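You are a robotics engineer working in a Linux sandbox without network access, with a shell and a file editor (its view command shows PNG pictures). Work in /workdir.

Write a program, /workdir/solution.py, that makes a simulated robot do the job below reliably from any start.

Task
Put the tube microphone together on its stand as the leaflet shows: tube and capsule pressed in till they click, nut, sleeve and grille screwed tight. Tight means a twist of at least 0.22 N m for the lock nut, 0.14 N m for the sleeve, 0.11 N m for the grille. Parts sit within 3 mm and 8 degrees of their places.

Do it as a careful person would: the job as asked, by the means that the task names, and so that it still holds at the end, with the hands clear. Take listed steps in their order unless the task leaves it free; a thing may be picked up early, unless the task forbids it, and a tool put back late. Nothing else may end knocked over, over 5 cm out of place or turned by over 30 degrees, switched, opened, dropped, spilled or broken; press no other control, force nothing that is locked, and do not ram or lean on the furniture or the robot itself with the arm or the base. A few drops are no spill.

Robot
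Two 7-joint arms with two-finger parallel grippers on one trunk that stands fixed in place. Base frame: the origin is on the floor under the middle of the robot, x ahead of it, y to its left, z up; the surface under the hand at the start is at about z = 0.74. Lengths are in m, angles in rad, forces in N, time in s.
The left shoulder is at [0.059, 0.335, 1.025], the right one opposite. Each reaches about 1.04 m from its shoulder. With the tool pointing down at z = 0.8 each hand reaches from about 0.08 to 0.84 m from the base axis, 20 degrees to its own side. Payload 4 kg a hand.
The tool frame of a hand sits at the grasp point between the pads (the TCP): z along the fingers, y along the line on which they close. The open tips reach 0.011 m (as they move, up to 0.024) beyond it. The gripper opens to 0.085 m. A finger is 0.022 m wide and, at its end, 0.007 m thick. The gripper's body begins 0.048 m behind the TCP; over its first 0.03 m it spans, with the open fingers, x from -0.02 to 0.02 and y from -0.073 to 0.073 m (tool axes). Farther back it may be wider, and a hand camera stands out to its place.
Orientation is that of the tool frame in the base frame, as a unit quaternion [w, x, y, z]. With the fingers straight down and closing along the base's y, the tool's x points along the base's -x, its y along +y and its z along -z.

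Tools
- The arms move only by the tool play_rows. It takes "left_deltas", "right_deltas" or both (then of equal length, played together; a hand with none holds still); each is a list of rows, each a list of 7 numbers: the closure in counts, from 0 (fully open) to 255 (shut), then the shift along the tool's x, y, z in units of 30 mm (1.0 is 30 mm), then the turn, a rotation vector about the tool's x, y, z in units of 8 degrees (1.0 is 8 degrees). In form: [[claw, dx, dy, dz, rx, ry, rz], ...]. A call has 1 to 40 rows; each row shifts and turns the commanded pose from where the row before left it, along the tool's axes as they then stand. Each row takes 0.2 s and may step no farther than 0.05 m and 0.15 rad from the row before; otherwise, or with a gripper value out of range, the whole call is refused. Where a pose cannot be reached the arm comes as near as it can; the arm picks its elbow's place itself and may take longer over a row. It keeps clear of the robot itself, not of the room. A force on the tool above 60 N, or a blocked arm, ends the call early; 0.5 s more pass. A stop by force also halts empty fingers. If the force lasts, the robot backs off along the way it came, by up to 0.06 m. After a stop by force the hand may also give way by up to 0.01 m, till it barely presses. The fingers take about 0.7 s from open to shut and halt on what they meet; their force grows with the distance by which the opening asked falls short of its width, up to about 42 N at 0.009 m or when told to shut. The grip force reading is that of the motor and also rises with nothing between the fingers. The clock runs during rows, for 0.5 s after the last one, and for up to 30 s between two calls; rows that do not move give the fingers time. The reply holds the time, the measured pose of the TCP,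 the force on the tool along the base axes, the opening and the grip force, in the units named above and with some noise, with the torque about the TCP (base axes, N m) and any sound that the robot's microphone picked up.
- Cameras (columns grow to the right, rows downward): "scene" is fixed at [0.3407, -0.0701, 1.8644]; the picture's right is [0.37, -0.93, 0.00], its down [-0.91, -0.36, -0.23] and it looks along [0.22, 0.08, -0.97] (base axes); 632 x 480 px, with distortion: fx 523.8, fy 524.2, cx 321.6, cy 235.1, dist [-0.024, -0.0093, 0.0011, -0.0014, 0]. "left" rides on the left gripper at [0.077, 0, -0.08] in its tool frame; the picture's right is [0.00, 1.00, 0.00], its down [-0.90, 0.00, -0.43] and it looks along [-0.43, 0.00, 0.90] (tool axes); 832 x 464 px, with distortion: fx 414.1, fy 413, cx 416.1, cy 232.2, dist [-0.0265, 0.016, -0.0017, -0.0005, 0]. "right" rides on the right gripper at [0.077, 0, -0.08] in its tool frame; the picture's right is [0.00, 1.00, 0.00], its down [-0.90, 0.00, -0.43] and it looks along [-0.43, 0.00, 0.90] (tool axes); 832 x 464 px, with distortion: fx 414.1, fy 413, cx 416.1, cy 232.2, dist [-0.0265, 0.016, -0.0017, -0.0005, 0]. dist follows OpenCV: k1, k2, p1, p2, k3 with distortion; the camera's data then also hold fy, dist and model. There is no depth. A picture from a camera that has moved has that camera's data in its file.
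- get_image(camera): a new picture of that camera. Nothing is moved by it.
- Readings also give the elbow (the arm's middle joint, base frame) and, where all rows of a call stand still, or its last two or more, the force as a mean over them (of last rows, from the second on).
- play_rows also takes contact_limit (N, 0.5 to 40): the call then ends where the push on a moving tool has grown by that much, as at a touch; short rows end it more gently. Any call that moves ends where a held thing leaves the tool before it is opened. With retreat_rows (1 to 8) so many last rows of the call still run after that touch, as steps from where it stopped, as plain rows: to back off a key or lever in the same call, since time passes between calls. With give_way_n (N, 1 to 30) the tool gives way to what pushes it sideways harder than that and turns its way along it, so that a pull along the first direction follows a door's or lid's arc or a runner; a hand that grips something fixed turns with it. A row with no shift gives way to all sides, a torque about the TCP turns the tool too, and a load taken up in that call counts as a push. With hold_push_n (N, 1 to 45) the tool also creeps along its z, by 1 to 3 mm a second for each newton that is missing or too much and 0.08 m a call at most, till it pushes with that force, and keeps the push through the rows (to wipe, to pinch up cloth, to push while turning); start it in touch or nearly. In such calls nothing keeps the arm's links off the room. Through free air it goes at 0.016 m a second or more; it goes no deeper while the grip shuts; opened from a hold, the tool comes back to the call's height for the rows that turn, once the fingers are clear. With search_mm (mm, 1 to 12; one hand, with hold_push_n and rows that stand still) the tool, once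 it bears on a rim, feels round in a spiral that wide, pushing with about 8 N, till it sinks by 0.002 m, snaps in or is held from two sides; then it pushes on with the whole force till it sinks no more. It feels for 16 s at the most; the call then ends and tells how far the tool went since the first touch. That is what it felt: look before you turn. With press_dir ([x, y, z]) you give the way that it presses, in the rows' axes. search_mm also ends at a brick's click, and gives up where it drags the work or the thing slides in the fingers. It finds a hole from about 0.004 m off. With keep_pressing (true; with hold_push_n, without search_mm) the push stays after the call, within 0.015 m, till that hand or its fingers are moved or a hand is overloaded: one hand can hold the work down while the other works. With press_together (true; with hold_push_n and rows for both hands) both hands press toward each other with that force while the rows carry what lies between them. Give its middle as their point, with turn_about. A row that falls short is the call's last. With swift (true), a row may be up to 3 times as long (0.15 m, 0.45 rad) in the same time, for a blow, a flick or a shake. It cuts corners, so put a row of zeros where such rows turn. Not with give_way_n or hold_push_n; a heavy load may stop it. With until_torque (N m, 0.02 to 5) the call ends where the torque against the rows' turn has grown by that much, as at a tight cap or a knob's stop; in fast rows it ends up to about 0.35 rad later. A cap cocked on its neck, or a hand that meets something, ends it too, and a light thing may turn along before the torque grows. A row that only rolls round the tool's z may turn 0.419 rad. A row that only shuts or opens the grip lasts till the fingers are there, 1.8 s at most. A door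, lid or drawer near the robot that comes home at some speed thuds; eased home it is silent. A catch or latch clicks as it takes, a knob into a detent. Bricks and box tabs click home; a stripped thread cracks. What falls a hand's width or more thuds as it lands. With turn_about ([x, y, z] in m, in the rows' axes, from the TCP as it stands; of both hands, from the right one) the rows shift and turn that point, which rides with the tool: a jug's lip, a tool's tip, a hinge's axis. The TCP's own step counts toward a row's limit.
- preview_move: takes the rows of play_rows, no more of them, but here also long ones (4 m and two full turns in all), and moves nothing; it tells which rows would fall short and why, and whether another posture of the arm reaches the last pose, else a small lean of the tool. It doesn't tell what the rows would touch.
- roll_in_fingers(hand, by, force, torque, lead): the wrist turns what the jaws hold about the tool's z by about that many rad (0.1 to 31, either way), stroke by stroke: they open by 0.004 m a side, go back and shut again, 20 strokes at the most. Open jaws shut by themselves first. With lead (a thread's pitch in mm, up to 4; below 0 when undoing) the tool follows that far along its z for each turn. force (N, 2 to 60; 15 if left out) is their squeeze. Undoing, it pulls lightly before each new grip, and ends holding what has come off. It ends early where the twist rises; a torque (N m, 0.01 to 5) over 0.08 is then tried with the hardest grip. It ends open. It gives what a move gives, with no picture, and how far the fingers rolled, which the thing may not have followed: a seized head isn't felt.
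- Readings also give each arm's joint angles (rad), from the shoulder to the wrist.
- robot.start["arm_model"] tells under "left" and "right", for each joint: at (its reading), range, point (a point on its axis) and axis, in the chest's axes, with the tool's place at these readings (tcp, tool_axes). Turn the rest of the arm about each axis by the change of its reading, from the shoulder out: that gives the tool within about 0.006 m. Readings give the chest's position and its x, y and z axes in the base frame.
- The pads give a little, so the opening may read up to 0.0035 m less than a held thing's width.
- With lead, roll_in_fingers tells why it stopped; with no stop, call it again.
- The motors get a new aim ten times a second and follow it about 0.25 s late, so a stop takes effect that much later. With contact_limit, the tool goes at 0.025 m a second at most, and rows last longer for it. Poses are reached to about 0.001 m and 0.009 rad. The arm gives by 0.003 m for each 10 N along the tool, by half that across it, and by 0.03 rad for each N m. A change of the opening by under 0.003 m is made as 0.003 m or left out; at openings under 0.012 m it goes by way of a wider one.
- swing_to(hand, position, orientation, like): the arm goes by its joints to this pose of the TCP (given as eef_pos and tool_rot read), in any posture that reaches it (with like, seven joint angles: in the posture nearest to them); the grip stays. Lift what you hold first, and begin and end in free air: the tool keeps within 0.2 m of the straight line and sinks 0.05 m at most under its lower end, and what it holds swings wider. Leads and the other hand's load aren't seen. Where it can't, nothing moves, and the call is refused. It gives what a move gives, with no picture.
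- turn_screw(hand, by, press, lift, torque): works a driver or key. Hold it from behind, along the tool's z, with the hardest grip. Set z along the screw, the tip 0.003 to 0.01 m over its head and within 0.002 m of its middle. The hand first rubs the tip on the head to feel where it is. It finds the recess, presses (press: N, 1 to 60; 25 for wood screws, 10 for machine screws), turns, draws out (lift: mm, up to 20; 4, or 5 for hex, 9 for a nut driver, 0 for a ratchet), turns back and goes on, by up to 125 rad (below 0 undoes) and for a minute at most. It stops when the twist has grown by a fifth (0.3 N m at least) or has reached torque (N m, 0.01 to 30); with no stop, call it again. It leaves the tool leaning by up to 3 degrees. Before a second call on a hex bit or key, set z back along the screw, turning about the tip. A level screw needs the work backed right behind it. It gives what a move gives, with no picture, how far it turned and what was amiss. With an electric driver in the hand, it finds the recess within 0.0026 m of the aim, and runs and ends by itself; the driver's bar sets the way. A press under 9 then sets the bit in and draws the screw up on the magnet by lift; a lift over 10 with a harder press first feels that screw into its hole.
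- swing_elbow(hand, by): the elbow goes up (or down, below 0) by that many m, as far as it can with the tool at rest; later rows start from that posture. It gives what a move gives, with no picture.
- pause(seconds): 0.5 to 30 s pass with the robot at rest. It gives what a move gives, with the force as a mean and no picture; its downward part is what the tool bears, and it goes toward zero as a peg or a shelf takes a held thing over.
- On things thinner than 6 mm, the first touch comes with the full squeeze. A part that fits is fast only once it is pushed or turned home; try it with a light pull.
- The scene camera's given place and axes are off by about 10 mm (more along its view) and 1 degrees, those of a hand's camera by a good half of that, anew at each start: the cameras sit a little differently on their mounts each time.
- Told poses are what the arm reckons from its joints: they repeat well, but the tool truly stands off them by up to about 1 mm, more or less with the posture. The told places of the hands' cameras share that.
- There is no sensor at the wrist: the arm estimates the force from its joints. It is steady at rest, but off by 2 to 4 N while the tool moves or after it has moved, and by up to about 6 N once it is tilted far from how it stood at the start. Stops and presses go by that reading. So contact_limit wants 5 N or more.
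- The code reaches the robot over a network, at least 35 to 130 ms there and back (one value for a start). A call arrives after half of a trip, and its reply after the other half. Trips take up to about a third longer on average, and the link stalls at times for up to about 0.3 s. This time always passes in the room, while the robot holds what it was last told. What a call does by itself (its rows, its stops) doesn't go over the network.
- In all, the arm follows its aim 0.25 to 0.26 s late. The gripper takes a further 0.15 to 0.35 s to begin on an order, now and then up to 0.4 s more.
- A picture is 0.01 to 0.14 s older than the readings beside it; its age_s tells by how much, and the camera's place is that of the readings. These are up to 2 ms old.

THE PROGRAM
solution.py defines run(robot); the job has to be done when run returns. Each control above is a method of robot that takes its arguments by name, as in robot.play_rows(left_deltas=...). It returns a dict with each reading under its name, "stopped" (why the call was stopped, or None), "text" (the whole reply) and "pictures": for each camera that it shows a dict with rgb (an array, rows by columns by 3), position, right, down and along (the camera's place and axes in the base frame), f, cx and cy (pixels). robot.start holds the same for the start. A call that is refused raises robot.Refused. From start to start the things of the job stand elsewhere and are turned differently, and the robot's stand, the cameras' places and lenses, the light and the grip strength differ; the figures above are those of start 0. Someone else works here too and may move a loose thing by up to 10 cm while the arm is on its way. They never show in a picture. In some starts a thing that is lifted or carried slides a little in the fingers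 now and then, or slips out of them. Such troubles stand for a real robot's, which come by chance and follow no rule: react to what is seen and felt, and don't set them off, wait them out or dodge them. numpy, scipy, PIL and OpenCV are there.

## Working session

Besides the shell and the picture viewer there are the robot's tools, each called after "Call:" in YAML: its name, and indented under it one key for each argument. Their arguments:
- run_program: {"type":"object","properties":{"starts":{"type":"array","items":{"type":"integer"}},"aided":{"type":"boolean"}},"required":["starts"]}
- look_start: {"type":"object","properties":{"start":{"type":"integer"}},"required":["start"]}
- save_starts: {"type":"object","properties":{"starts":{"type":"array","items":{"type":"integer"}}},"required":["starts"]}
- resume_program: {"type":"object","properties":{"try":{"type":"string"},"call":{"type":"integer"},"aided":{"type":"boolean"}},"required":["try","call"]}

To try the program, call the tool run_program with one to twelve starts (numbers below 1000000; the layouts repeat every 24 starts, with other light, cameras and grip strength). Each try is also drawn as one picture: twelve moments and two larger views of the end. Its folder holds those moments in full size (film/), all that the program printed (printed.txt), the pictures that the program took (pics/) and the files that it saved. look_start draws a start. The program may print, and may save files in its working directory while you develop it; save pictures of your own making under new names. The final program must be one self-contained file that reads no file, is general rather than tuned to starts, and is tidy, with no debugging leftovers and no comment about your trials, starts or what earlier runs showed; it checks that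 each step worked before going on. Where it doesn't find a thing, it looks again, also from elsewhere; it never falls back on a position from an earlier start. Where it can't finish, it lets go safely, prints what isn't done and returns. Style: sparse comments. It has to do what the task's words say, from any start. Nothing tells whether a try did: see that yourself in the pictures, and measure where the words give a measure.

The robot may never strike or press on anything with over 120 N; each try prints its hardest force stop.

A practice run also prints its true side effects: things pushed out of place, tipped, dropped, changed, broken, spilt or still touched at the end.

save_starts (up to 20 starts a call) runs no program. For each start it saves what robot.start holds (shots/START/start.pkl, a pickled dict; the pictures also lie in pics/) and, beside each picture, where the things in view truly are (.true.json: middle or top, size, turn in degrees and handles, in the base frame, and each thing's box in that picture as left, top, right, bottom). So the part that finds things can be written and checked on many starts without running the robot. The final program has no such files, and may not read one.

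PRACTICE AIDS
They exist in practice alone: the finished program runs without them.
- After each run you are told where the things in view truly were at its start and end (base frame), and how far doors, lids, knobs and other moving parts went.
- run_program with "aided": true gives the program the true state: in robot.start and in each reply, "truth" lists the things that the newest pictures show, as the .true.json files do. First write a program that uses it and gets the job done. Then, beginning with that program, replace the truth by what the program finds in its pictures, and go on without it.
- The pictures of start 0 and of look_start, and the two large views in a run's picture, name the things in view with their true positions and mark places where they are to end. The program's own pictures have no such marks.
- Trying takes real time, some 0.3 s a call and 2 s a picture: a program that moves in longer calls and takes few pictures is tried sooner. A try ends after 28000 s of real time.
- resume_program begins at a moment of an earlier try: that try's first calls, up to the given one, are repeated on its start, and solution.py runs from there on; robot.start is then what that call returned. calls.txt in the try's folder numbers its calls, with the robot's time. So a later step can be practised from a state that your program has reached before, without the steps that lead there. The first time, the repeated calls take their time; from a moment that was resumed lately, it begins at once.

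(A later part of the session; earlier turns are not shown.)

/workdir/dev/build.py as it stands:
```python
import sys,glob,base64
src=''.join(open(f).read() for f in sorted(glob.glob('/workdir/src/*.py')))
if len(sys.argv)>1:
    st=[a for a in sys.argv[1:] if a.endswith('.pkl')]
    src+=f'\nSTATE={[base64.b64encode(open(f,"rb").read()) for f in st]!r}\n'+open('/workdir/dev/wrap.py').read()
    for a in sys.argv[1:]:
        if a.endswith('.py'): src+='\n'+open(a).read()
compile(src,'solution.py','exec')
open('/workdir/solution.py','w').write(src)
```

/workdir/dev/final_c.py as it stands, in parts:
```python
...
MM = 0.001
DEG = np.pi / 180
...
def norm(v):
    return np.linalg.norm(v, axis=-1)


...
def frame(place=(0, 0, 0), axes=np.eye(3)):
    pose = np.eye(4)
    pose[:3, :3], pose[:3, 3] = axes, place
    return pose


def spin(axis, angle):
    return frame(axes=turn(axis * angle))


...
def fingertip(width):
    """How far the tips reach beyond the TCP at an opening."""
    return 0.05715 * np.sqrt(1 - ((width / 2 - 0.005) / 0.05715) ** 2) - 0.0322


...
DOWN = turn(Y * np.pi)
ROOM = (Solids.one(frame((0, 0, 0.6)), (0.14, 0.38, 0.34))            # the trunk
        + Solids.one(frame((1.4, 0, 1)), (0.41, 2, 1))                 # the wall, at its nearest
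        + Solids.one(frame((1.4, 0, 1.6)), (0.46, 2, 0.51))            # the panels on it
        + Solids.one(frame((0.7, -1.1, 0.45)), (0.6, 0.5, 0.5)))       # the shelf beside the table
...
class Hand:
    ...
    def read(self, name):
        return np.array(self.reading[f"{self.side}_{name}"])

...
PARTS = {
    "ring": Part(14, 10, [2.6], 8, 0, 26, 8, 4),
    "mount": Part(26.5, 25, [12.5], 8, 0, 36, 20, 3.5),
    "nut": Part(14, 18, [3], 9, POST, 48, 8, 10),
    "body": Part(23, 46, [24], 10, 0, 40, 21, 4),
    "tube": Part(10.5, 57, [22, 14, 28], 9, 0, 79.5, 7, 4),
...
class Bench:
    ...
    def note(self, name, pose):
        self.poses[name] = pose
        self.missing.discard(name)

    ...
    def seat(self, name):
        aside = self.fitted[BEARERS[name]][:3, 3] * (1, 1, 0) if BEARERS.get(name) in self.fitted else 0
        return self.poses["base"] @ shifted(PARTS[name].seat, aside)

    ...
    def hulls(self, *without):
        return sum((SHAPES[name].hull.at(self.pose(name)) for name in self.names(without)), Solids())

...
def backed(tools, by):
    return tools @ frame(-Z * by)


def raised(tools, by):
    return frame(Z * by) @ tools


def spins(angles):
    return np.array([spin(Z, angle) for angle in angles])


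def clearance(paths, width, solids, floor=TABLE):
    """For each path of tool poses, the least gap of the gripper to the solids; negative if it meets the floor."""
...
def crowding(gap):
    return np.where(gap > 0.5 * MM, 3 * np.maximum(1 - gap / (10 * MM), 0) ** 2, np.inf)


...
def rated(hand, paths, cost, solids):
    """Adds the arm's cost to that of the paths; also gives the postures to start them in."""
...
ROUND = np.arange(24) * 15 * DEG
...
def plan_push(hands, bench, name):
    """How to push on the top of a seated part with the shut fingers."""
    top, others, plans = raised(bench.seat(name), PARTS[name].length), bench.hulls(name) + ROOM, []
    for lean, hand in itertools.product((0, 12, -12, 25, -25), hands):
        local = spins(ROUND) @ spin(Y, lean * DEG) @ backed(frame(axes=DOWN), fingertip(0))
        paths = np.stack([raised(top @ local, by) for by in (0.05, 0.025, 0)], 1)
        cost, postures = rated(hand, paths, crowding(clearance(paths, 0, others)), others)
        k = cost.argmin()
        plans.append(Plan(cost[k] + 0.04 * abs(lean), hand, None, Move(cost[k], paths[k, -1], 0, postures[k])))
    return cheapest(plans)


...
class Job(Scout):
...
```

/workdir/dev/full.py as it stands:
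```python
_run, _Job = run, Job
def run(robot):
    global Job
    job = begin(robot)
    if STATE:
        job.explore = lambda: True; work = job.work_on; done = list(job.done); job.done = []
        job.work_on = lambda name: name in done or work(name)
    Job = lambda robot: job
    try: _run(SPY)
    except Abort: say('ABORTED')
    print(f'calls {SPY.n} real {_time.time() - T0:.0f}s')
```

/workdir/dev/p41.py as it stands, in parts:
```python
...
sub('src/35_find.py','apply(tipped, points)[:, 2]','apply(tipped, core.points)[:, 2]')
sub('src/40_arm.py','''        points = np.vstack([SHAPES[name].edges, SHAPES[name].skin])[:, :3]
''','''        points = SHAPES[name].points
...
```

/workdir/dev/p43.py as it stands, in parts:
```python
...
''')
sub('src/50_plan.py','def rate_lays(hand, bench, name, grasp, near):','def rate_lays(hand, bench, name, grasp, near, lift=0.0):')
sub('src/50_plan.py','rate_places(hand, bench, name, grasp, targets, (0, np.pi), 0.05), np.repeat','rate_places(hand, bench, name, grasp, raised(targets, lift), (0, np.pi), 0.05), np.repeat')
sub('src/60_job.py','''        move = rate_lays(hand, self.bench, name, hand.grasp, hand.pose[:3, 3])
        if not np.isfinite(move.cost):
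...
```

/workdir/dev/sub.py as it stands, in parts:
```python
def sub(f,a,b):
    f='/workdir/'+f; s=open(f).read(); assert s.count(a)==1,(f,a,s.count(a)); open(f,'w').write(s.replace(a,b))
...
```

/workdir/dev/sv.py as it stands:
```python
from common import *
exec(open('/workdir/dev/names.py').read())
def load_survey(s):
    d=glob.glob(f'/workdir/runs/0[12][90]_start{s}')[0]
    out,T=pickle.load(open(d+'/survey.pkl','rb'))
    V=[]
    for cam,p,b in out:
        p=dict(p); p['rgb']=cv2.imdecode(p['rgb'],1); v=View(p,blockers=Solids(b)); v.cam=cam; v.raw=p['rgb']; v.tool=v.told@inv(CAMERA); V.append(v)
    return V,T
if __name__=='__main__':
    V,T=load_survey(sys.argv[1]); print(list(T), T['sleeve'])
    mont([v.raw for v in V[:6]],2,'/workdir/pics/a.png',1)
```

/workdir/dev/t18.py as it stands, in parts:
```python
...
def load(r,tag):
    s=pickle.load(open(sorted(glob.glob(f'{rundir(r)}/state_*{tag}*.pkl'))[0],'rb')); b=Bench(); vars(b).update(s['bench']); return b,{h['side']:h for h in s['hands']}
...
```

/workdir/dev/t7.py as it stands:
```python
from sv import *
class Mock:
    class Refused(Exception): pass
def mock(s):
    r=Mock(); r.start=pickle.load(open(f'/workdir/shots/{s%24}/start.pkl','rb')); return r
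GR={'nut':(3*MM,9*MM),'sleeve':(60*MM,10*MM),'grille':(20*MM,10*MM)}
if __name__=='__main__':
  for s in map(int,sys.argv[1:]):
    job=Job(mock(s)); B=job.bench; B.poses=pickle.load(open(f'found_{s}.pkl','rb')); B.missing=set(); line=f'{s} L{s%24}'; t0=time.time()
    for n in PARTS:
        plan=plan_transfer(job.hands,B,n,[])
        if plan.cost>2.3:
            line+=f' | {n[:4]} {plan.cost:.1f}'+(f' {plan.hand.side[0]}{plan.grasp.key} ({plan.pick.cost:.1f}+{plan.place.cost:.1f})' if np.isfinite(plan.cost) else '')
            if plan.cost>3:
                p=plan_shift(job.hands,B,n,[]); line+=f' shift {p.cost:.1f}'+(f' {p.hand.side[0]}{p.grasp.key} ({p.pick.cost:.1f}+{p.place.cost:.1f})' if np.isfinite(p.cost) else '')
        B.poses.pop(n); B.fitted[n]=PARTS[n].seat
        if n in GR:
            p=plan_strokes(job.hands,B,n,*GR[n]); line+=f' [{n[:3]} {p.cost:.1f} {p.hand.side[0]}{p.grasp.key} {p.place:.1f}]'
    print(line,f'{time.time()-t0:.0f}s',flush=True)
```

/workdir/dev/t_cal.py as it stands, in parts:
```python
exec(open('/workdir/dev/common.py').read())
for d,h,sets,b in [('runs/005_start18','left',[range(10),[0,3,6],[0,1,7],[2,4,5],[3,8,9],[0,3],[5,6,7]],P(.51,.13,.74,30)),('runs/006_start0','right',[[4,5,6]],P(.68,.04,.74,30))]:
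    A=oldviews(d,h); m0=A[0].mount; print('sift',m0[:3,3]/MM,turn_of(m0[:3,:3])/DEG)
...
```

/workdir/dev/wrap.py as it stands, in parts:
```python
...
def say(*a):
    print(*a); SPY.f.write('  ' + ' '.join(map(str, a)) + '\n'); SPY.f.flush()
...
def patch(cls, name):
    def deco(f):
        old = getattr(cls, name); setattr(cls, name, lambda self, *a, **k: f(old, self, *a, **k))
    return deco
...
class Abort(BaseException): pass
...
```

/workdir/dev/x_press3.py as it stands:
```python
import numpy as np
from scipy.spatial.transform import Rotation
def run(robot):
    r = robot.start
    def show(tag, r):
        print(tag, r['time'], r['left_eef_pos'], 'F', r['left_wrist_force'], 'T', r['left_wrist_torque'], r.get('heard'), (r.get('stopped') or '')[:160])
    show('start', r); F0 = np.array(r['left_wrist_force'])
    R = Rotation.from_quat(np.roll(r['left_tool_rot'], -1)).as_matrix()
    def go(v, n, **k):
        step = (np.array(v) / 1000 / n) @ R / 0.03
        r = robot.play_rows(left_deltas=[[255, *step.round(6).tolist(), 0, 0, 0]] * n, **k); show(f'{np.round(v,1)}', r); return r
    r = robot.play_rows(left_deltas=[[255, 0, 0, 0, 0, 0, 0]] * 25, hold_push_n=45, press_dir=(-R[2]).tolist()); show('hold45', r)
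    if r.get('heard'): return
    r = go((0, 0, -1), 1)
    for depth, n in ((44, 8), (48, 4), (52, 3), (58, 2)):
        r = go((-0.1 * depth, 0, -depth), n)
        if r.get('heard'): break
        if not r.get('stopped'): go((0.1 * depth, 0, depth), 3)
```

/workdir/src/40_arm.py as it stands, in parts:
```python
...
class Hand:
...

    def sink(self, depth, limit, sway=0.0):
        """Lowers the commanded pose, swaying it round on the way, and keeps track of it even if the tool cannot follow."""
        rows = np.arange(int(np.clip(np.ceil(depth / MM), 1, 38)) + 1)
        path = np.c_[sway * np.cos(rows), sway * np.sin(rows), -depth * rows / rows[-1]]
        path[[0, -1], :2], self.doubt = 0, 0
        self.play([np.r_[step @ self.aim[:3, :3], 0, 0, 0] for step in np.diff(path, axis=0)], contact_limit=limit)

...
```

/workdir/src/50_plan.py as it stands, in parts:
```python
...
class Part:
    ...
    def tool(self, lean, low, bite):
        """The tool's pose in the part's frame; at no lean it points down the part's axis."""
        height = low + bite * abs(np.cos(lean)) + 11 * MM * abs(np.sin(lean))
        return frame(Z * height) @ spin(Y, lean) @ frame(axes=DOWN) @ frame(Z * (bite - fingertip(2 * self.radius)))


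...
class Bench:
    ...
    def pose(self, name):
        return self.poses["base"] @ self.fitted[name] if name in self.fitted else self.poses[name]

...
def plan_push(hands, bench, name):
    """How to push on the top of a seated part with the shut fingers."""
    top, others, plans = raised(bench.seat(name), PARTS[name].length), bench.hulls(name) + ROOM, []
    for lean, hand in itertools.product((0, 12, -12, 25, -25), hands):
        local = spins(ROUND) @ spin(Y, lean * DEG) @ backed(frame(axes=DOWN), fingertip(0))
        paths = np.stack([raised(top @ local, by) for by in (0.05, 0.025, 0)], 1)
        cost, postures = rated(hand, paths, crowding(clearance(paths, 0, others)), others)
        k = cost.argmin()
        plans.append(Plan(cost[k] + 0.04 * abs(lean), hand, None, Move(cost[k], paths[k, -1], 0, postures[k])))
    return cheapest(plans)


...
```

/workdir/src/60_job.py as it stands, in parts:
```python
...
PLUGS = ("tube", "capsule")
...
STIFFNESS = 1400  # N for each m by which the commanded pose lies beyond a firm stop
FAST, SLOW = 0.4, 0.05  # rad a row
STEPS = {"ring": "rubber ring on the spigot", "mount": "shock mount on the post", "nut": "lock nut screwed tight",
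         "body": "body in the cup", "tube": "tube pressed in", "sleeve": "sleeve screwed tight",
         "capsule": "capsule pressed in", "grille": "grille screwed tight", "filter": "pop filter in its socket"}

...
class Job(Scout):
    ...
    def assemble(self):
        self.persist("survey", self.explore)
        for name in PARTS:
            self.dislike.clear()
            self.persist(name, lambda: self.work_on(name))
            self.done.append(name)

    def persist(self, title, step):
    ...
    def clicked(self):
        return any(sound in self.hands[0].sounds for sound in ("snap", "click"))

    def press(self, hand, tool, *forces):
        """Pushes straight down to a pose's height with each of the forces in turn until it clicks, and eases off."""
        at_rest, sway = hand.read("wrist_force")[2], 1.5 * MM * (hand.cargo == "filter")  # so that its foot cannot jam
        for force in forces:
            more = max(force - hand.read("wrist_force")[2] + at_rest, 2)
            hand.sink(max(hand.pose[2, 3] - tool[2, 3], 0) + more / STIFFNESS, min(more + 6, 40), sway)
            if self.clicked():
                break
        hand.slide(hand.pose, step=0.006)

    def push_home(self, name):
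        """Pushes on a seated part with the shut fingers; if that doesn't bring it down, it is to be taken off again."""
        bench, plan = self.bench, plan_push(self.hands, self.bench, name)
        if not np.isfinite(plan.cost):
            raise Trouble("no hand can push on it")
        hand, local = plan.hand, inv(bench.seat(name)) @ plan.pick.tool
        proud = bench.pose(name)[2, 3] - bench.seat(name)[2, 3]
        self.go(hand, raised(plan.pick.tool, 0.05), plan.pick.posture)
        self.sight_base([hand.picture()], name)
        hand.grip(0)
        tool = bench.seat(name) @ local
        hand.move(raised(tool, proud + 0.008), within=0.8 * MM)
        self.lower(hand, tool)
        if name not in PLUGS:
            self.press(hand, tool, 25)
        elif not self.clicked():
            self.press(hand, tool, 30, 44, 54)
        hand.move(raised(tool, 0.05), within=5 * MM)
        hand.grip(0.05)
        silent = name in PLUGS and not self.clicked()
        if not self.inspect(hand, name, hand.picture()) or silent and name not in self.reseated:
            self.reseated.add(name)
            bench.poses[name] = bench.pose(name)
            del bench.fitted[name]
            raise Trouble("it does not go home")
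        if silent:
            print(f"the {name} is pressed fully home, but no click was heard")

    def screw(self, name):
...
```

```bash
cd /workdir; cp solution.py dev/x_press3.py; cp dev/final_c.py solution.py; cat runs/050*/printed.txt
```

```text
start 822.3 [0.6692, 0.0909, 0.9538] F [1.1, 0.7, 1.3] T [0.18, 0.35, 0.11] None stopped in row 9 (left hand): the force on the tool changed by as much as was asked; the commanded pose now lies on the row's line, as far along as the tool got
hold45 827.8 [0.6682, 0.0879, 0.9522] F [-9.6, 3.2, 45.1] T [0.03, 0.68, 0.25] None 
[ 0  0 -1] 828.6 [0.6686, 0.0878, 0.9522] F [-10.8, 3.3, 46.5] T [0.0, 0.57, 0.29] None 
[ -4.4   0.  -44. ] 829.8 [0.669, 0.087, 0.9539] F [-1.1, 1.1, 4.9] T [0.12, 0.34, 0.16] None stopped in row 4 (left hand): the force on the tool passed its limit at 66 N (the readings are from after the stop); the commanded pose is now the measured one
[ -4.8   0.  -48. ] 831.6 [0.6684, 0.083, 0.9529] F [0.5, -1.1, 5.9] T [0.05, 0.37, 0.16] None stopped in row 4 (left hand): the arm was blocked; the commanded pose is now the measured one
[ -5.2   0.  -52. ] 833.0 [0.6699, 0.0771, 0.9517] F [0.3, 0.4, 3.3] T [-0.16, 0.09, 0.07] None stopped in row 3 (left hand): the force on the tool passed its limit at 65 N (the readings are from after the stop); the commanded pose is now the measured one
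[ -5.8   0.  -58. ] 834.0 [0.6744, 0.0661, 0.9221] F [0.3, -6.5, 33.8] T [0.38, -0.16, 0.03] None 
[ 5.8  0.  58. ] 835.9 [0.6712, 0.0791, 0.951] F [1.3, -0.2, -0.4] T [0.09, 0.11, 0.13] None 
```

```bash
cd /workdir; cat > solution.py <<'E'
import numpy as np
from scipy.spatial.transform import Rotation
def run(robot):
    r = robot.start
    def show(tag, r):
        print(tag, r['time'], r['left_eef_pos'], 'F', r['left_wrist_force'], 'T', r['left_wrist_torque'], r.get('heard'), (r.get('stopped') or '')[:100])
    def truth():
        t = robot.get_image(camera='left').get('truth'); t = t if isinstance(t, list) else t.get('things', [])
        print([(x['name'], x['centre'], x['yaw'], x['tilt']) for x in t if x['name'] in ('capsule', 'sleeve', 'microphone body', 'vacuum tube')])
    show('start', r)
    rot = lambda r: Rotation.from_quat(np.roll(r['left_tool_rot'], -1)).as_matrix()
    R = rot(r); tip = np.array(r['left_eef_pos']) + 0.0247 * R[:, 2]; print('tip', tip, R.round(2).tolist())
    def go(v, n, **k):
        step = (np.array(v) / 1000 / n) @ R / 0.03
        r = robot.play_rows(left_deltas=[[255, *step.round(6).tolist(), 0, 0, 0]] * n, **k); show(f'{np.round(v,1)}', r); return r
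    r = go((0, 0, 40), 3); truth()
    tw = np.cross(R[:, 2], [0, 0, -1]); tw = tw / np.linalg.norm(tw) * np.arcsin(np.linalg.norm(tw))
    r = robot.play_rows(left_deltas=[[255, 0, 0, 0, *((tw @ R) / 4 / np.radians(8)).tolist()]] * 4); R = rot(r); print(R.round(2).tolist())
    r = go((np.array([0.6735, 0.094, 0.960]) - r['left_eef_pos']) * 1000, 4)
    r = go((0, 0, -15), 10, contact_limit=6)
    for k in range(9):
        r = go((-0.4, 0, -4), 3)
        if r.get('heard') or r.get('stopped'): break
    truth()
E
```

```text
(no output)
```

Call:
resume_program:
  try: "047_start733"
  call: 291
  aided: true

```text
start 733: the program ran to its end; ended at 839 s after 14 calls; force stops 0; side effects: mc capsule is still touched; picture: runs/051_start733/film.png
truly, at the start (base frame, m): stand base middle [0.685, 0.095, 0.768], turned -90.0 degrees; rubber ring middle [0.665, 0.276, 0.745], turned 35.0 degrees; shock mount middle [0.672, 0.437, 0.751], turned -171.0 degrees; microphone body middle [0.505, 0.341, 0.763], turned 93.0 degrees; pop filter middle [0.775, -0.25, 0.851], turned -114.0 degrees; lock nut middle [0.753, 0.229, 0.749], turned 79.0 degrees; vacuum tube middle [0.551, -0.022, 0.75], turned 113.0 degrees; sleeve middle [0.676, -0.093, 0.763], turned -129.0 degrees; capsule middle [0.54, -0.177, 0.752], turned -32.0 degrees; grille middle [0.557, 0.23, 0.763], turned 150.0 degrees; parts holder middle [0.711, -0.221, 0.752], turned -114.0 degrees
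truly, at the end (base frame, m): stand base middle [0.685, 0.095, 0.768], turned -90.0 degrees; shock mount middle [0.688, 0.095, 0.787], turned -90.0 degrees; microphone body middle [0.673, 0.094, 0.803], turned 59.0 degrees; pop filter middle [0.775, -0.25, 0.851], turned -114.0 degrees; lock nut middle [0.737, 0.095, 0.797], turned 58.0 degrees; sleeve middle [0.673, 0.094, 0.861], turned 164.0 degrees; capsule middle [0.673, 0.094, 0.912], turned -129.0 degrees; grille middle [0.557, 0.23, 0.763], turned 150.0 degrees; microphone leaflet middle [0.934, 0.095, 0.873], turned -90.0 degrees; parts holder middle [0.711, -0.221, 0.752], turned -114.0 degrees
start 822.3 [0.6692, 0.0909, 0.9538] F [1.1, 0.7, 1.3] T [0.18, 0.35, 0.11] None stopped in row 9 (left hand): the force on the tool changed by as much as was asked; the commanded p
tip [0.67382469 0.09336863 0.92966272] [[0.84, 0.5, 0.19], [0.49, -0.86, 0.1], [0.21, 0.01, -0.98]]
[ 0  0 40] 823.6 [0.6692, 0.0903, 0.9934] F [0.5, 0.7, -0.3] T [0.02, 0.28, 0.15] None 
[('microphone body', [0.673, 0.094, 0.803], 59.0, 0), ('sleeve', [0.673, 0.094, 0.861], 164.0, 0), ('capsule', [0.673, 0.094, 0.913], -129.0, 0)]
[[0.86, 0.5, -0.01], [0.5, -0.86, 0.01], [-0.0, -0.01, -1.0]]
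[  4.6   3.8 -33.3] 826.6 [0.6739, 0.0943, 0.9605] F [1.2, 0.4, -0.8] T [0.14, 0.12, 0.09] None 
[  0   0 -15] 829.1 [0.6743, 0.0936, 0.952] F [1.9, -0.7, 1.1] T [0.29, 0.27, 0.23] None stopped in row 10 (left hand): the force on the tool changed by as much as was asked; the commanded 
[-0.4  0.  -4. ] 830.2 [0.6742, 0.0936, 0.9519] F [2.0, -0.1, 4.4] T [0.11, 0.33, 0.15] None 
[-0.4  0.  -4. ] 831.4 [0.6742, 0.0932, 0.9518] F [1.4, 0.3, 9.1] T [0.12, 0.31, 0.16] None 
[-0.4  0.  -4. ] 832.6 [0.6743, 0.0933, 0.9517] F [1.3, 0.8, 13.1] T [0.05, 0.39, 0.11] None 
[-0.4  0.  -4. ] 833.7 [0.674, 0.0932, 0.9516] F [1.3, 1.1, 17.3] T [0.06, 0.3, 0.16] None 
[-0.4  0.  -4. ] 834.9 [0.674, 0.0931, 0.9515] F [0.2, 1.9, 22.7] T [0.04, 0.32, 0.22] None 
[-0.4  0.  -4. ] 836.1 [0.6738, 0.093, 0.9517] F [-0.8, 2.5, 27.8] T [0.06, 0.37, 0.23] None 
[-0.4  0.  -4. ] 837.2 [0.6739, 0.0927, 0.9516] F [-1.8, 3.1, 32.8] T [0.08, 0.42, 0.22] None 
[-0.4  0.  -4. ] 838.4 [0.6734, 0.093, 0.9506] F [-3.1, 3.9, 37.0] T [0.1, 0.39, 0.14] snap 
[('microphone body', [0.673, 0.094, 0.803], 59.0, 0), ('sleeve', [0.673, 0.094, 0.861], 164.0, 0), ('capsule', [0.673, 0.094, 0.912], -129.0, 1)]
```

```bash
cd /workdir; cp solution.py dev/x_press4.py; cp dev/final_c.py solution.py; cat runs/051*/printed.txt
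```

```text
start 822.3 [0.6692, 0.0909, 0.9538] F [1.1, 0.7, 1.3] T [0.18, 0.35, 0.11] None stopped in row 9 (left hand): the force on the tool changed by as much as was asked; the commanded p
tip [0.67382469 0.09336863 0.92966272] [[0.84, 0.5, 0.19], [0.49, -0.86, 0.1], [0.21, 0.01, -0.98]]
[ 0  0 40] 823.6 [0.6692, 0.0903, 0.9934] F [0.5, 0.7, -0.3] T [0.02, 0.28, 0.15] None 
[('microphone body', [0.673, 0.094, 0.803], 59.0, 0), ('sleeve', [0.673, 0.094, 0.861], 164.0, 0), ('capsule', [0.673, 0.094, 0.913], -129.0, 0)]
[[0.86, 0.5, -0.01], [0.5, -0.86, 0.01], [-0.0, -0.01, -1.0]]
[  4.6   3.8 -33.3] 826.6 [0.6739, 0.0943, 0.9605] F [1.2, 0.4, -0.8] T [0.14, 0.12, 0.09] None 
[  0   0 -15] 829.1 [0.6743, 0.0936, 0.952] F [1.9, -0.7, 1.1] T [0.29, 0.27, 0.23] None stopped in row 10 (left hand): the force on the tool changed by as much as was asked; the commanded 
[-0.4  0.  -4. ] 830.2 [0.6742, 0.0936, 0.9519] F [2.0, -0.1, 4.4] T [0.11, 0.33, 0.15] None 
[-0.4  0.  -4. ] 831.4 [0.6742, 0.0932, 0.9518] F [1.4, 0.3, 9.1] T [0.12, 0.31, 0.16] None 
[-0.4  0.  -4. ] 832.6 [0.6743, 0.0933, 0.9517] F [1.3, 0.8, 13.1] T [0.05, 0.39, 0.11] None 
[-0.4  0.  -4. ] 833.7 [0.674, 0.0932, 0.9516] F [1.3, 1.1, 17.3] T [0.06, 0.3, 0.16] None 
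[-0.4  0.  -4. ] 834.9 [0.674, 0.0931, 0.9515] F [0.2, 1.9, 22.7] T [0.04, 0.32, 0.22] None 
[-0.4  0.  -4. ] 836.1 [0.6738, 0.093, 0.9517] F [-0.8, 2.5, 27.8] T [0.06, 0.37, 0.23] None 
[-0.4  0.  -4. ] 837.2 [0.6739, 0.0927, 0.9516] F [-1.8, 3.1, 32.8] T [0.08, 0.42, 0.22] None 
[-0.4  0.  -4. ] 838.4 [0.6734, 0.093, 0.9506] F [-3.1, 3.9, 37.0] T [0.1, 0.39, 0.14] snap 
[('microphone body', [0.673, 0.094, 0.803], 59.0, 0), ('sleeve', [0.673, 0.094, 0.861], 164.0, 0), ('capsule', [0.673, 0.094, 0.912], -129.0, 1)]
```

```bash
cd /workdir; python3 - <<'E'
s=open('dev/x_press4.py').read()
a=s.index("    r = go((0, 0, 40), 3)"); b=s.index("    r = go((0, 0, -15), 10")
s=s[:a]+"""    r = go((0, 0, 8), 3)
    edge = np.array(r['left_eef_pos']) + 0.0247 * R[:, 2] - 0.009 * R[:, 0]
    r = go(((np.array([0.6738, 0.0937, 0]) - edge) * (1000, 1000, 0)), 4)
"""+s[b:].replace('range(9)','range(10)')
open('solution.py','w').write(s)
E
cd dev; cat > t118.py <<'E'
from t7 import *
R=pickle.load(open('sv_truth.pkl','rb')); LF=pickle.load(open('leaflets.pkl','rb'))
def costs(hands,bench,name,lean):
    top, others = raised(bench.seat(name), PARTS[name].length), bench.hulls(name) + ROOM; out=[]
    for hand in hands:
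        local = spins(ROUND) @ spin(Y, lean * DEG) @ backed(frame(axes=DOWN), fingertip(0))
        paths = np.stack([raised(top @ local, by) for by in (0.05, 0.025, 0)], 1)
        cost, postures = rated(hand, paths, crowding(clearance(paths, 0, others)), others); out.append(cost.min())
    return np.round(out,1)
for s in range(100,124):
    mounts,poses=R[s]; job=Job(mock(s)); B=job.bench; line=f'{s} base {poses["base"][:2,3].round(2)}'
    for n,p in poses.items(): B.note(n,p)
    B.note('leaflet',LF[s])
    for n in PARTS:
        del B.poses[n]; B.fitted[n]=PARTS[n].seat
        if n in ('ring','tube','capsule'): line+=f' | {n} {costs(job.hands,B,n,0)} {costs(job.hands,B,n,12)}'
    print(line,flush=True)
E
python3 t118.py
```

```text
100 base [0.54 0.04] | ring [2. 2.] [2.4 2.4] | tube [0.2 0.2] [0.2 0.3] | capsule [0.2 0.2] [0.2 0.3]
101 base [0.72 0.15] | ring [2.5 inf] [2.5 inf] | tube [2.5 inf] [0.3 inf] | capsule [inf inf] [0.4 inf]
102 base [0.7  0.05] | ring [2.9 inf] [2.5 2.8] | tube [inf inf] [0.4 1.4] | capsule [inf inf] [0.6 3.5]
103 base [0.63 0.08] | ring [2.  3.2] [2.4 2.5] | tube [0.2 inf] [0.3 0.4] | capsule [0.3 inf] [0.3 0.8]
104 base [0.54 0.23] | ring [ 2. inf] [2.4 2.6] | tube [0.2 inf] [0.2 1. ] | capsule [0.2 inf] [0.2 1.8]
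105 base [0.52 0.07] | ring [2. 2.] [2.4 2.4] | tube [0.2 0.2] [0.2 0.2] | capsule [0.2 0.2] [0.2 0.3]
106 base [0.63 0.1 ] | ring [2.  4.7] [2.4 2.6] | tube [0.2 inf] [0.2 0.7] | capsule [0.3 inf] [0.3 1.2]
107 base [0.6  0.11] | ring [2.  2.9] [2.4 2.6] | tube [0.2 inf] [0.2 0.4] | capsule [0.2 inf] [0.3 0.6]
108 base [0.68 0.11] | ring [ 2. inf] [2.5 3.3] | tube [0.8 inf] [0.3 3.1] | capsule [1.8 inf] [0.3 inf]
109 base [0.67 0.1 ] | ring [ 2. inf] [2.5 2.8] | tube [0.7 inf] [0.3 1.4] | capsule [1.6 inf] [0.3 3.2]
110 base [0.59 0.08] | ring [2.  2.1] [2.4 2.5] | tube [0.2 1. ] [0.2 0.3] | capsule [0.2 2.5] [0.2 0.4]
111 base [0.63 0.24] | ring [2.1 inf] [2.5 inf] | tube [0.3 inf] [0.3 inf] | capsule [0.3 inf] [0.3 inf]
112 base [0.48 0.04] | ring [2. 2.] [2.4 2.5] | tube [0.2 0.3] [0.2 0.3] | capsule [0.2 0.3] [0.2 0.3]
113 base [0.47 0.16] | ring [2.3 2. ] [2.7 2.5] | tube [0.5 0.3] [0.5 0.3] | capsule [0.4 0.9] [0.4 0.3]
114 base [0.49 0.15] | ring [2. 2.] [2.4 2.5] | tube [0.2 0.5] [0.2 0.3] | capsule [0.2 1.1] [0.2 0.4]
115 base [0.64 0.14] | ring [ 2. inf] [2.4 2.9] | tube [0.2 inf] [0.3 1.6] | capsule [0.3 inf] [0.3 inf]
116 base [0.51 0.21] | ring [2. 3.] [2.4 2.5] | tube [0.2 inf] [0.2 0.4] | capsule [0.2 inf] [0.2 0.7]
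117 base [0.48 0.11] | ring [2. 2.] [2.4 2.4] | tube [0.2 0.2] [0.2 0.3] | capsule [0.2 0.2] [0.2 0.3]
118 base [0.69 0.07] | ring [2.3 inf] [2.5 2.8] | tube [1.6 inf] [0.3 1.3] | capsule [inf inf] [0.3 2.9]
119 base [0.66 0.11] | ring [ 2. inf] [2.5 2.7] | tube [0.3 inf] [0.3 1.2] | capsule [0.9 inf] [0.3 2.4]
120 base [0.68 0.04] | ring [2.6 inf] [2.5 2.6] | tube [2.7 inf] [0.3 0.7] | capsule [inf inf] [0.4 1.3]
121 base [0.71 0.14] | ring [2.3 inf] [2.5 inf] | tube [1.5 inf] [0.3 inf] | capsule [inf inf] [0.4 inf]
122 base [0.52 0.22] | ring [2.2 4.4] [2.6 2.6] | tube [0.4 inf] [0.4 0.6] | capsule [0.4 inf] [0.4 1.1]
123 base [0.67 0.17] | ring [2.2 inf] [2.7 5.2] | tube [0.5 inf] [0.5 inf] | capsule [0.9 inf] [0.5 inf]
```

Call:
resume_program:
  try: "047_start733"
  call: 291
  aided: true

```text
start 733: the program ran to its end; ended at 836 s after 11 calls; force stops 0; side effects: mc capsule is still touched; picture: runs/052_start733/film.png
truly, at the start (base frame, m): stand base middle [0.685, 0.095, 0.768], turned -90.0 degrees; rubber ring middle [0.665, 0.276, 0.745], turned 35.0 degrees; shock mount middle [0.672, 0.437, 0.751], turned -171.0 degrees; microphone body middle [0.505, 0.341, 0.763], turned 93.0 degrees; pop filter middle [0.775, -0.25, 0.851], turned -114.0 degrees; lock nut middle [0.753, 0.229, 0.749], turned 79.0 degrees; vacuum tube middle [0.551, -0.022, 0.75], turned 113.0 degrees; sleeve middle [0.676, -0.093, 0.763], turned -129.0 degrees; capsule middle [0.54, -0.177, 0.752], turned -32.0 degrees; grille middle [0.557, 0.23, 0.763], turned 150.0 degrees; parts holder middle [0.711, -0.221, 0.752], turned -114.0 degrees
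truly, at the end (base frame, m): stand base middle [0.685, 0.095, 0.768], turned -90.0 degrees; shock mount middle [0.688, 0.095, 0.787], turned -90.0 degrees; microphone body middle [0.673, 0.094, 0.803], turned 59.0 degrees; pop filter middle [0.775, -0.25, 0.851], turned -114.0 degrees; lock nut middle [0.737, 0.095, 0.797], turned 58.0 degrees; sleeve middle [0.673, 0.094, 0.861], turned 164.0 degrees; capsule middle [0.673, 0.094, 0.912], turned -129.0 degrees; grille middle [0.557, 0.23, 0.763], turned 150.0 degrees; microphone leaflet middle [0.934, 0.095, 0.873], turned -90.0 degrees; parts holder middle [0.711, -0.221, 0.752], turned -114.0 degrees
start 822.3 [0.6692, 0.0909, 0.9538] F [1.1, 0.7, 1.3] T [0.18, 0.35, 0.11] None stopped in row 9 (left hand): the force on the tool changed by as much as was asked; the commanded p
tip [0.67382469 0.09336863 0.92966272] [[0.84, 0.5, 0.19], [0.49, -0.86, 0.1], [0.21, 0.01, -0.98]]
[0 0 8] 823.4 [0.6687, 0.0906, 0.9612] F [1.2, 0.6, 0.1] T [0.16, 0.35, -0.04] None 
[ 8.1  5.1 -0. ] 825.0 [0.6768, 0.0964, 0.9614] F [1.0, 0.0, -0.3] T [0.06, 0.17, 0.2] None 
[  0   0 -15] 827.4 [0.6776, 0.0959, 0.9537] F [0.0, -0.2, 1.1] T [0.43, 0.0, 0.14] None stopped in row 9 (left hand): the force on the tool changed by as much as was asked; the commanded p
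[-0.4  0.  -4. ] 828.5 [0.6772, 0.0959, 0.9536] F [0.2, -0.3, 5.4] T [0.45, 0.1, 0.07] None 
[-0.4  0.  -4. ] 829.7 [0.6766, 0.0959, 0.9537] F [1.6, -0.5, 10.2] T [0.36, 0.34, 0.02] None 
[-0.4  0.  -4. ] 830.9 [0.6769, 0.0959, 0.9536] F [0.7, -0.7, 15.1] T [0.35, 0.42, 0.07] None 
[-0.4  0.  -4. ] 832.0 [0.6768, 0.0957, 0.9535] F [0.4, -0.3, 19.1] T [0.36, 0.46, 0.08] None 
[-0.4  0.  -4. ] 833.2 [0.677, 0.0957, 0.9534] F [-0.5, 0.2, 24.0] T [0.36, 0.51, 0.07] None 
[-0.4  0.  -4. ] 834.4 [0.6766, 0.0956, 0.9533] F [-0.9, 0.5, 28.7] T [0.32, 0.25, 0.0] None 
[-0.4  0.  -4. ] 835.5 [0.6763, 0.096, 0.9523] F [-0.9, 1.7, 32.4] T [0.18, 0.21, 0.1] snap 
[('microphone body', [0.673, 0.094, 0.803], 59.0, 0), ('sleeve', [0.673, 0.094, 0.861], 164.0, 0), ('capsule', [0.673, 0.094, 0.912], -129.0, 0)]
```

```bash
cd /workdir; cp solution.py dev/x_press5.py; cp dev/final_c.py solution.py
```

```text
(no output)
```

```bash
cd /workdir; python3 - <<'E'
import sys; sys.path.insert(0,'/workdir/dev')
from sub import *
sub('src/50_plan.py','''        local = spins(ROUND) @ spin(Y, lean * DEG) @ backed(frame(axes=DOWN), fingertip(0))
''','''        edge = 9 * MM * np.sign(lean) * (name == "capsule")  # leaning tips would bear on its rim and cock it
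        local = spins(ROUND) @ spin(Y, lean * DEG) @ frame(axes=DOWN) @ frame((edge, 0, -fingertip(0)))
''')
sub('src/50_plan.py','cost[k] + 0.04 * abs(lean), hand, None','cost[k] + 0.1 * abs(lean), hand, None')
sub('src/40_arm.py','''    def sink(self, depth, limit, sway=0.0):
        """Lowers the commanded pose, swaying it round on the way, and keeps track of it even if the tool cannot follow."""
        rows = np.arange(int(np.clip(np.ceil(depth / MM), 1, 38)) + 1)
        path = np.c_[sway * np.cos(rows), sway * np.sin(rows), -depth * rows / rows[-1]]
        path[[0, -1], :2], self.doubt = 0, 0
''','''    def sink(self, way, limit, sway):
        """Shifts the commanded pose, swaying it round on the way, and keeps track of it even if the tool cannot follow."""
        rows = np.arange(int(np.clip(np.ceil(-way[2] / MM), 1, 38)) + 1)
        path = np.outer(rows / rows[-1], way)
        path[1:-1, :2] += sway * np.c_[np.cos(rows), np.sin(rows)][1:-1]
        self.doubt = 0
''')
sub('src/60_job.py','''        at_rest, sway = hand.read("wrist_force")[2], 1.5 * MM * (hand.cargo == "filter")  # so that its foot cannot jam
        for force in forces:
            more = max(force - hand.read("wrist_force")[2] + at_rest, 2)
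            hand.sink(max(hand.pose[2, 3] - tool[2, 3], 0) + more / STIFFNESS, min(more + 6, 40), sway)
''','''        at_rest, sway = hand.read("wrist_force"), 1.5 * MM * (hand.cargo == "filter")  # so that its foot cannot jam
        for force in forces:
            load = hand.read("wrist_force") - at_rest
            more = max(force - load[2], 2)
            depth = max(hand.pose[2, 3] - tool[2, 3], 0) + more / STIFFNESS
            hand.sink(np.r_[GIVE * load[:2], -depth], min(more + 8, 40), sway)
''')
sub('src/60_job.py','''FAST, SLOW = 0.4, 0.05  # rad a row
''','''GIVE = 0.4 * MM  # for each N of sideways force, so that a push stays straight
FAST, SLOW = 0.4, 0.05  # rad a row
''')
sub('src/60_job.py','self.press(hand, tool, 30, 44, 54)','self.press(hand, tool, 12, 22, 31, 39, 46, 51)')
sub('src/60_job.py','''            self.done.append(name)
''','''            if name not in PLUGS or self.clicked():
                self.done.append(name)
''')
sub('src/60_job.py','''        if silent:
            print(f"the {name} is pressed fully home, but no click was heard")
''','')
sub('src/60_job.py','"tube": "tube pressed in", "sleeve"','"tube": "tube clicked in", "sleeve"')
sub('src/60_job.py','"capsule": "capsule pressed in"','"capsule": "capsule clicked in"')
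E
grep -n "\.sink(\|min(more" src/*; sed -n '/def push_home/,/def screw/p' src/60_job.py; awk 'length>130{print FILENAME": "FNR": "length}' src/*
```

```text
src/60_job.py:436:            hand.sink(np.r_[GIVE * load[:2], -depth], min(more + 8, 40), sway)
    def push_home(self, name):
        """Pushes on a seated part with the shut fingers; if that doesn't bring it down, it is to be taken off again."""
        bench, plan = self.bench, plan_push(self.hands, self.bench, name)
        if not np.isfinite(plan.cost):
            raise Trouble("no hand can push on it")
        hand, local = plan.hand, inv(bench.seat(name)) @ plan.pick.tool
        proud = bench.pose(name)[2, 3] - bench.seat(name)[2, 3]
        self.go(hand, raised(plan.pick.tool, 0.05), plan.pick.posture)
        self.sight_base([hand.picture()], name)
        hand.grip(0)
        tool = bench.seat(name) @ local
        hand.move(raised(tool, proud + 0.008), within=0.8 * MM)
        self.lower(hand, tool)
        if name not in PLUGS:
            self.press(hand, tool, 25)
        elif not self.clicked():
            self.press(hand, tool, 12, 22, 31, 39, 46, 51)
        hand.move(raised(tool, 0.05), within=5 * MM)
        hand.grip(0.05)
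        silent = name in PLUGS and not self.clicked()
        if not self.inspect(hand, name, hand.picture()) or silent and name not in self.reseated:
            self.reseated.add(name)
            bench.poses[name] = bench.pose(name)
            del bench.fitted[name]
            raise Trouble("it does not go home")

    def screw(self, name):
```

```bash
cd /workdir; python3 - <<'E'
import sys; sys.path.insert(0,'/workdir/dev')
from sub import *
sub('src/60_job.py','more = max(force - load[2], 2)','more = np.clip(force - load[2], 2, 30)')
sub('src/60_job.py','-depth], min(more + 8, 40), sway)','-depth], max(float(more) + 6, 20), sway)')
E
sed -n '/def press/,/def push_home/p' src/60_job.py
cat > dev/x_push.py <<'E'
# no press in the hand, leaning pushes only, stop after the capsule
@patch(Job, 'press')
def _(old, self, hand, tool, *forces):
    if hand.cargo in PLUGS: return
    return old(self, hand, tool, *forces)
@patch(Job, 'work_on')
def _(old, self, name):
    if name == 'grille': raise Abort()
    return old(self, name)
@patch(Job, 'push_home')
def _(old, self, name):
    try: return old(self, name)
    finally: say('PUSHED', name, self.clicked())
E
python3 dev/build.py dev/x_push.py dev/full.py; sed -i 's/itertools.product((0, 12, -12, 25, -25), hands):/itertools.product((12, -12, 25, -25) if name in PLUGS else (0, 12, -12), hands):/' solution.py; grep -n "if name in PLUGS else (0" solution.py
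```

```text
    def press(self, hand, tool, *forces):
        """Pushes straight down to a pose's height with each of the forces in turn until it clicks, and eases off."""
        at_rest, sway = hand.read("wrist_force"), 1.5 * MM * (hand.cargo == "filter")  # so that its foot cannot jam
        for force in forces:
            load = hand.read("wrist_force") - at_rest
            more = np.clip(force - load[2], 2, 30)
            depth = max(hand.pose[2, 3] - tool[2, 3], 0) + more / STIFFNESS
            hand.sink(np.r_[GIVE * load[:2], -depth], max(float(more) + 6, 20), sway)
            if self.clicked():
                break
        hand.slide(hand.pose, step=0.006)

    def push_home(self, name):
1536:    for lean, hand in itertools.product((12, -12, 25, -25) if name in PLUGS else (0, 12, -12), hands):
```

Call:
run_program:
  starts: [733,773,774,769,751,423]

```text
start 733: the program ran to its end; ended at 868 s after 323 calls; force stops 0; side effects: none; picture: runs/053_start733/film.png
truly, at the start (base frame, m): stand base middle [0.685, 0.095, 0.768], turned -90.0 degrees; rubber ring middle [0.665, 0.276, 0.745], turned 35.0 degrees; shock mount middle [0.672, 0.437, 0.751], turned -171.0 degrees; microphone body middle [0.505, 0.341, 0.763], turned 93.0 degrees; pop filter middle [0.775, -0.25, 0.851], turned -114.0 degrees; lock nut middle [0.753, 0.229, 0.749], turned 79.0 degrees; vacuum tube middle [0.551, -0.022, 0.75], turned 113.0 degrees; sleeve middle [0.676, -0.093, 0.763], turned -129.0 degrees; capsule middle [0.54, -0.177, 0.752], turned -32.0 degrees; grille middle [0.557, 0.23, 0.763], turned 150.0 degrees; parts holder middle [0.711, -0.221, 0.752], turned -114.0 degrees
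truly, at the end (base frame, m): stand base middle [0.686, 0.095, 0.768], turned -90.0 degrees; shock mount middle [0.688, 0.095, 0.787], turned -90.0 degrees; microphone body middle [0.673, 0.094, 0.803], turned 52.0 degrees; pop filter middle [0.775, -0.25, 0.851], turned -114.0 degrees; lock nut middle [0.738, 0.095, 0.797], turned 72.0 degrees; sleeve middle [0.673, 0.095, 0.861], turned 158.0 degrees; capsule middle [0.673, 0.095, 0.912], turned -135.0 degrees; grille middle [0.557, 0.23, 0.763], turned 150.0 degrees; microphone leaflet middle [0.934, 0.095, 0.873], turned -90.0 degrees; parts holder middle [0.711, -0.221, 0.752], turned -114.0 degrees
PUSHED tube True
PUSHED capsule True
ABORTED
calls 323 real 1168s

start 773: the program ran to its end; ended at 905 s after 324 calls; force stops 0; side effects: none; picture: runs/053_start773/film.png
truly, at the start (base frame, m): stand base middle [0.71, 0.147, 0.768], turned 95.0 degrees; rubber ring middle [0.73, 0.342, 0.745], turned 74.0 degrees; shock mount middle [0.486, 0.39, 0.751], turned -53.0 degrees; microphone body middle [0.535, 0.221, 0.763], turned 131.0 degrees; pop filter middle [0.861, -0.139, 0.851], turned -91.0 degrees; lock nut middle [0.696, 0.508, 0.749], turned -61.0 degrees; vacuum tube middle [0.507, 0.157, 0.75], turned 5.0 degrees; sleeve middle [0.7, -0.001, 0.763], turned -13.0 degrees; capsule middle [0.524, -0.115, 0.752], turned 159.0 degrees; grille middle [0.549, 0.041, 0.763], turned -54.0 degrees
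truly, at the end (base frame, m): stand base middle [0.711, 0.147, 0.768], turned 95.0 degrees; shock mount middle [0.708, 0.146, 0.787], turned 94.0 degrees; microphone body middle [0.724, 0.148, 0.803], turned 126.0 degrees; pop filter middle [0.861, -0.139, 0.851], turned -91.0 degrees; lock nut middle [0.659, 0.143, 0.797], turned -122.0 degrees; sleeve middle [0.724, 0.148, 0.861], turned 66.0 degrees; capsule middle [0.724, 0.148, 0.912], turned -114.0 degrees; grille middle [0.549, 0.041, 0.763], turned -54.0 degrees; microphone leaflet middle [0.934, 0.145, 0.873], turned -90.0 degrees; parts holder middle [0.791, -0.137, 0.752], turned -91.0 degrees
PUSHED tube True
sleeve: it could not be lifted: stopped in row 7 (right hand): the held thing left the tool; the commanded pose is now the measured one; trying again
PUSHED capsule True
ABORTED
calls 323 real 1214s

start 774: the program ran to its end; ended at 919 s after 354 calls; force stops 0; side effects: none; picture: runs/053_start774/film.png
truly, at the start (base frame, m): stand base middle [0.713, 0.056, 0.768], turned -80.0 degrees; rubber ring middle [0.686, 0.353, 0.745], turned -81.0 degrees; shock mount middle [0.577, 0.402, 0.751], turned 8.0 degrees; microphone body middle [0.696, 0.237, 0.763], turned 29.0 degrees; pop filter middle [0.657, -0.14, 0.851], turned -54.0 degrees; lock nut middle [0.483, 0.208, 0.749], turned 173.0 degrees; vacuum tube middle [0.568, 0.108, 0.75], turned -57.0 degrees; sleeve middle [0.452, 0.036, 0.763], turned 17.0 degrees; capsule middle [0.803, -0.091, 0.752], turned -168.0 degrees; grille middle [0.56, -0.012, 0.763], turned 95.0 degrees; parts holder middle [0.6, -0.181, 0.752], turned -54.0 degrees
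truly, at the end (base frame, m): stand base middle [0.713, 0.056, 0.768], turned -80.0 degrees; shock mount middle [0.716, 0.057, 0.787], turned -80.0 degrees; microphone body middle [0.701, 0.055, 0.803], turned -29.0 degrees; pop filter middle [0.657, -0.14, 0.851], turned -54.0 degrees; lock nut middle [0.764, 0.066, 0.797], turned 86.0 degrees; sleeve middle [0.701, 0.055, 0.861], turned -171.0 degrees; capsule middle [0.701, 0.055, 0.912], turned -166.0 degrees; grille middle [0.56, -0.012, 0.763], turned 95.0 degrees; microphone leaflet middle [0.934, 0.095, 0.873], turned -90.0 degrees; parts holder middle [0.6, -0.181, 0.752], turned -54.0 degrees
PUSHED tube True
PUSHED capsule True
ABORTED
calls 354 real 1241s

start 769: the program ran to its end; ended at 1004 s after 349 calls; force stops 0; side effects: none; picture: runs/053_start769/film.png
truly, at the start (base frame, m): stand base middle [0.695, 0.139, 0.768], turned 81.0 degrees; rubber ring middle [0.55, 0.178, 0.745], turned 110.0 degrees; shock mount middle [0.786, 0.406, 0.751], turned -6.0 degrees; microphone body middle [0.471, 0.329, 0.763], turned -135.0 degrees; pop filter middle [0.752, -0.196, 0.851], turned -94.0 degrees; lock nut middle [0.641, 0.371, 0.749], turned 136.0 degrees; vacuum tube middle [0.673, -0.064, 0.75], turned 106.0 degrees; sleeve middle [0.523, -0.024, 0.763], turned -100.0 degrees; capsule middle [0.691, -0.128, 0.752], turned -175.0 degrees; grille middle [0.516, -0.161, 0.763], turned 160.0 degrees; parts holder middle [0.683, -0.192, 0.752], turned -94.0 degrees
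truly, at the end (base frame, m): stand base middle [0.695, 0.138, 0.768], turned 81.0 degrees; shock mount middle [0.693, 0.139, 0.787], turned 81.0 degrees; microphone body middle [0.709, 0.136, 0.803], turned 85.0 degrees; pop filter middle [0.752, -0.196, 0.851], turned -94.0 degrees; lock nut middle [0.644, 0.147, 0.797], turned -149.0 degrees; sleeve middle [0.709, 0.136, 0.861], turned 70.0 degrees; capsule middle [0.709, 0.136, 0.912], turned 160.0 degrees; grille middle [0.516, -0.161, 0.763], turned 160.0 degrees; microphone leaflet middle [0.928, 0.051, 0.873], turned -91.0 degrees; parts holder middle [0.683, -0.192, 0.752], turned -94.0 degrees
ring: the fingers did not shut on it; trying again
mount: it could not be lifted: stopped in row 5 (left hand): the held thing left the tool; the commanded pose is now the measured one; trying again
PUSHED tube True
PUSHED capsule True
ABORTED
calls 348 real 1407s

start 751: the program ran to its end; ended at 1007 s after 362 calls; force stops 0; side effects: none; picture: runs/053_start751/film.png
truly, at the start (base frame, m): stand base middle [0.629, 0.072, 0.768], turned -179.0 degrees; rubber ring middle [0.459, 0.184, 0.745], turned -85.0 degrees; shock mount middle [0.646, 0.459, 0.751], turned 128.0 degrees; microphone body middle [0.609, 0.246, 0.763], turned 131.0 degrees; pop filter middle [0.762, -0.103, 0.851], turned -59.0 degrees; lock nut middle [0.483, -0.003, 0.749], turned 144.0 degrees; vacuum tube middle [0.657, -0.111, 0.75], turned -63.0 degrees; sleeve middle [0.507, -0.105, 0.763], turned -117.0 degrees; capsule middle [0.556, -0.173, 0.752], turned -164.0 degrees; grille middle [0.774, 0.062, 0.763], turned 147.0 degrees
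truly, at the end (base frame, m): stand base middle [0.63, 0.071, 0.768], turned -179.0 degrees; shock mount middle [0.63, 0.069, 0.787], turned -180.0 degrees; microphone body middle [0.631, 0.085, 0.803], turned 91.0 degrees; pop filter middle [0.762, -0.103, 0.851], turned -59.0 degrees; lock nut middle [0.631, 0.019, 0.797], turned 141.0 degrees; sleeve middle [0.631, 0.085, 0.861], turned 79.0 degrees; capsule middle [0.631, 0.085, 0.912], turned -91.0 degrees; grille middle [0.774, 0.062, 0.763], turned 147.0 degrees; microphone leaflet middle [0.934, 0.095, 0.873], turned -90.0 degrees; parts holder middle [0.702, -0.139, 0.752], turned -59.0 degrees
nut: the left hand did not get to its place: stopped in row 1 (left hand): the force on the tool changed by as much as was asked; the commanded pose now lies on the row's line, as far along as the tool got; trying again
body: it is not where it was; trying again
PUSHED tube True
PUSHED capsule True
ABORTED
calls 362 real 1328s

start 423: the program ran to its end; ended at 776 s after 272 calls; force stops 0; side effects: none; picture: runs/053_start423/film.png
truly, at the start (base frame, m): stand base middle [0.639, 0.243, 0.768], turned -97.0 degrees; rubber ring middle [0.491, 0.268, 0.745], turned 63.0 degrees; shock mount middle [0.458, 0.467, 0.751], turned -35.0 degrees; microphone body middle [0.783, 0.535, 0.763], turned -159.0 degrees; pop filter middle [0.775, -0.096, 0.851], turned -99.0 degrees; lock nut middle [0.696, 0.422, 0.749], turned -112.0 degrees; vacuum tube middle [0.635, 0.055, 0.75], turned 84.0 degrees; sleeve middle [0.441, 0.195, 0.763], turned 24.0 degrees; capsule middle [0.559, -0.014, 0.752], turned 5.0 degrees; grille middle [0.524, 0.085, 0.763], turned -104.0 degrees
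truly, at the end (base frame, m): stand base middle [0.639, 0.243, 0.768], turned -97.0 degrees; shock mount middle [0.642, 0.243, 0.787], turned -97.0 degrees; microphone body middle [0.627, 0.245, 0.803], turned 146.0 degrees; pop filter middle [0.775, -0.096, 0.851], turned -99.0 degrees; lock nut middle [0.691, 0.237, 0.797], turned -20.0 degrees; sleeve middle [0.627, 0.245, 0.861], turned -96.0 degrees; capsule middle [0.627, 0.245, 0.912], turned -97.0 degrees; grille middle [0.524, 0.085, 0.763], turned -104.0 degrees; microphone leaflet middle [0.871, 0.2, 0.873], turned -90.0 degrees; parts holder middle [0.706, -0.085, 0.752], turned -99.0 degrees
PUSHED tube True
PUSHED capsule True
ABORTED
calls 272 real 1063s
```

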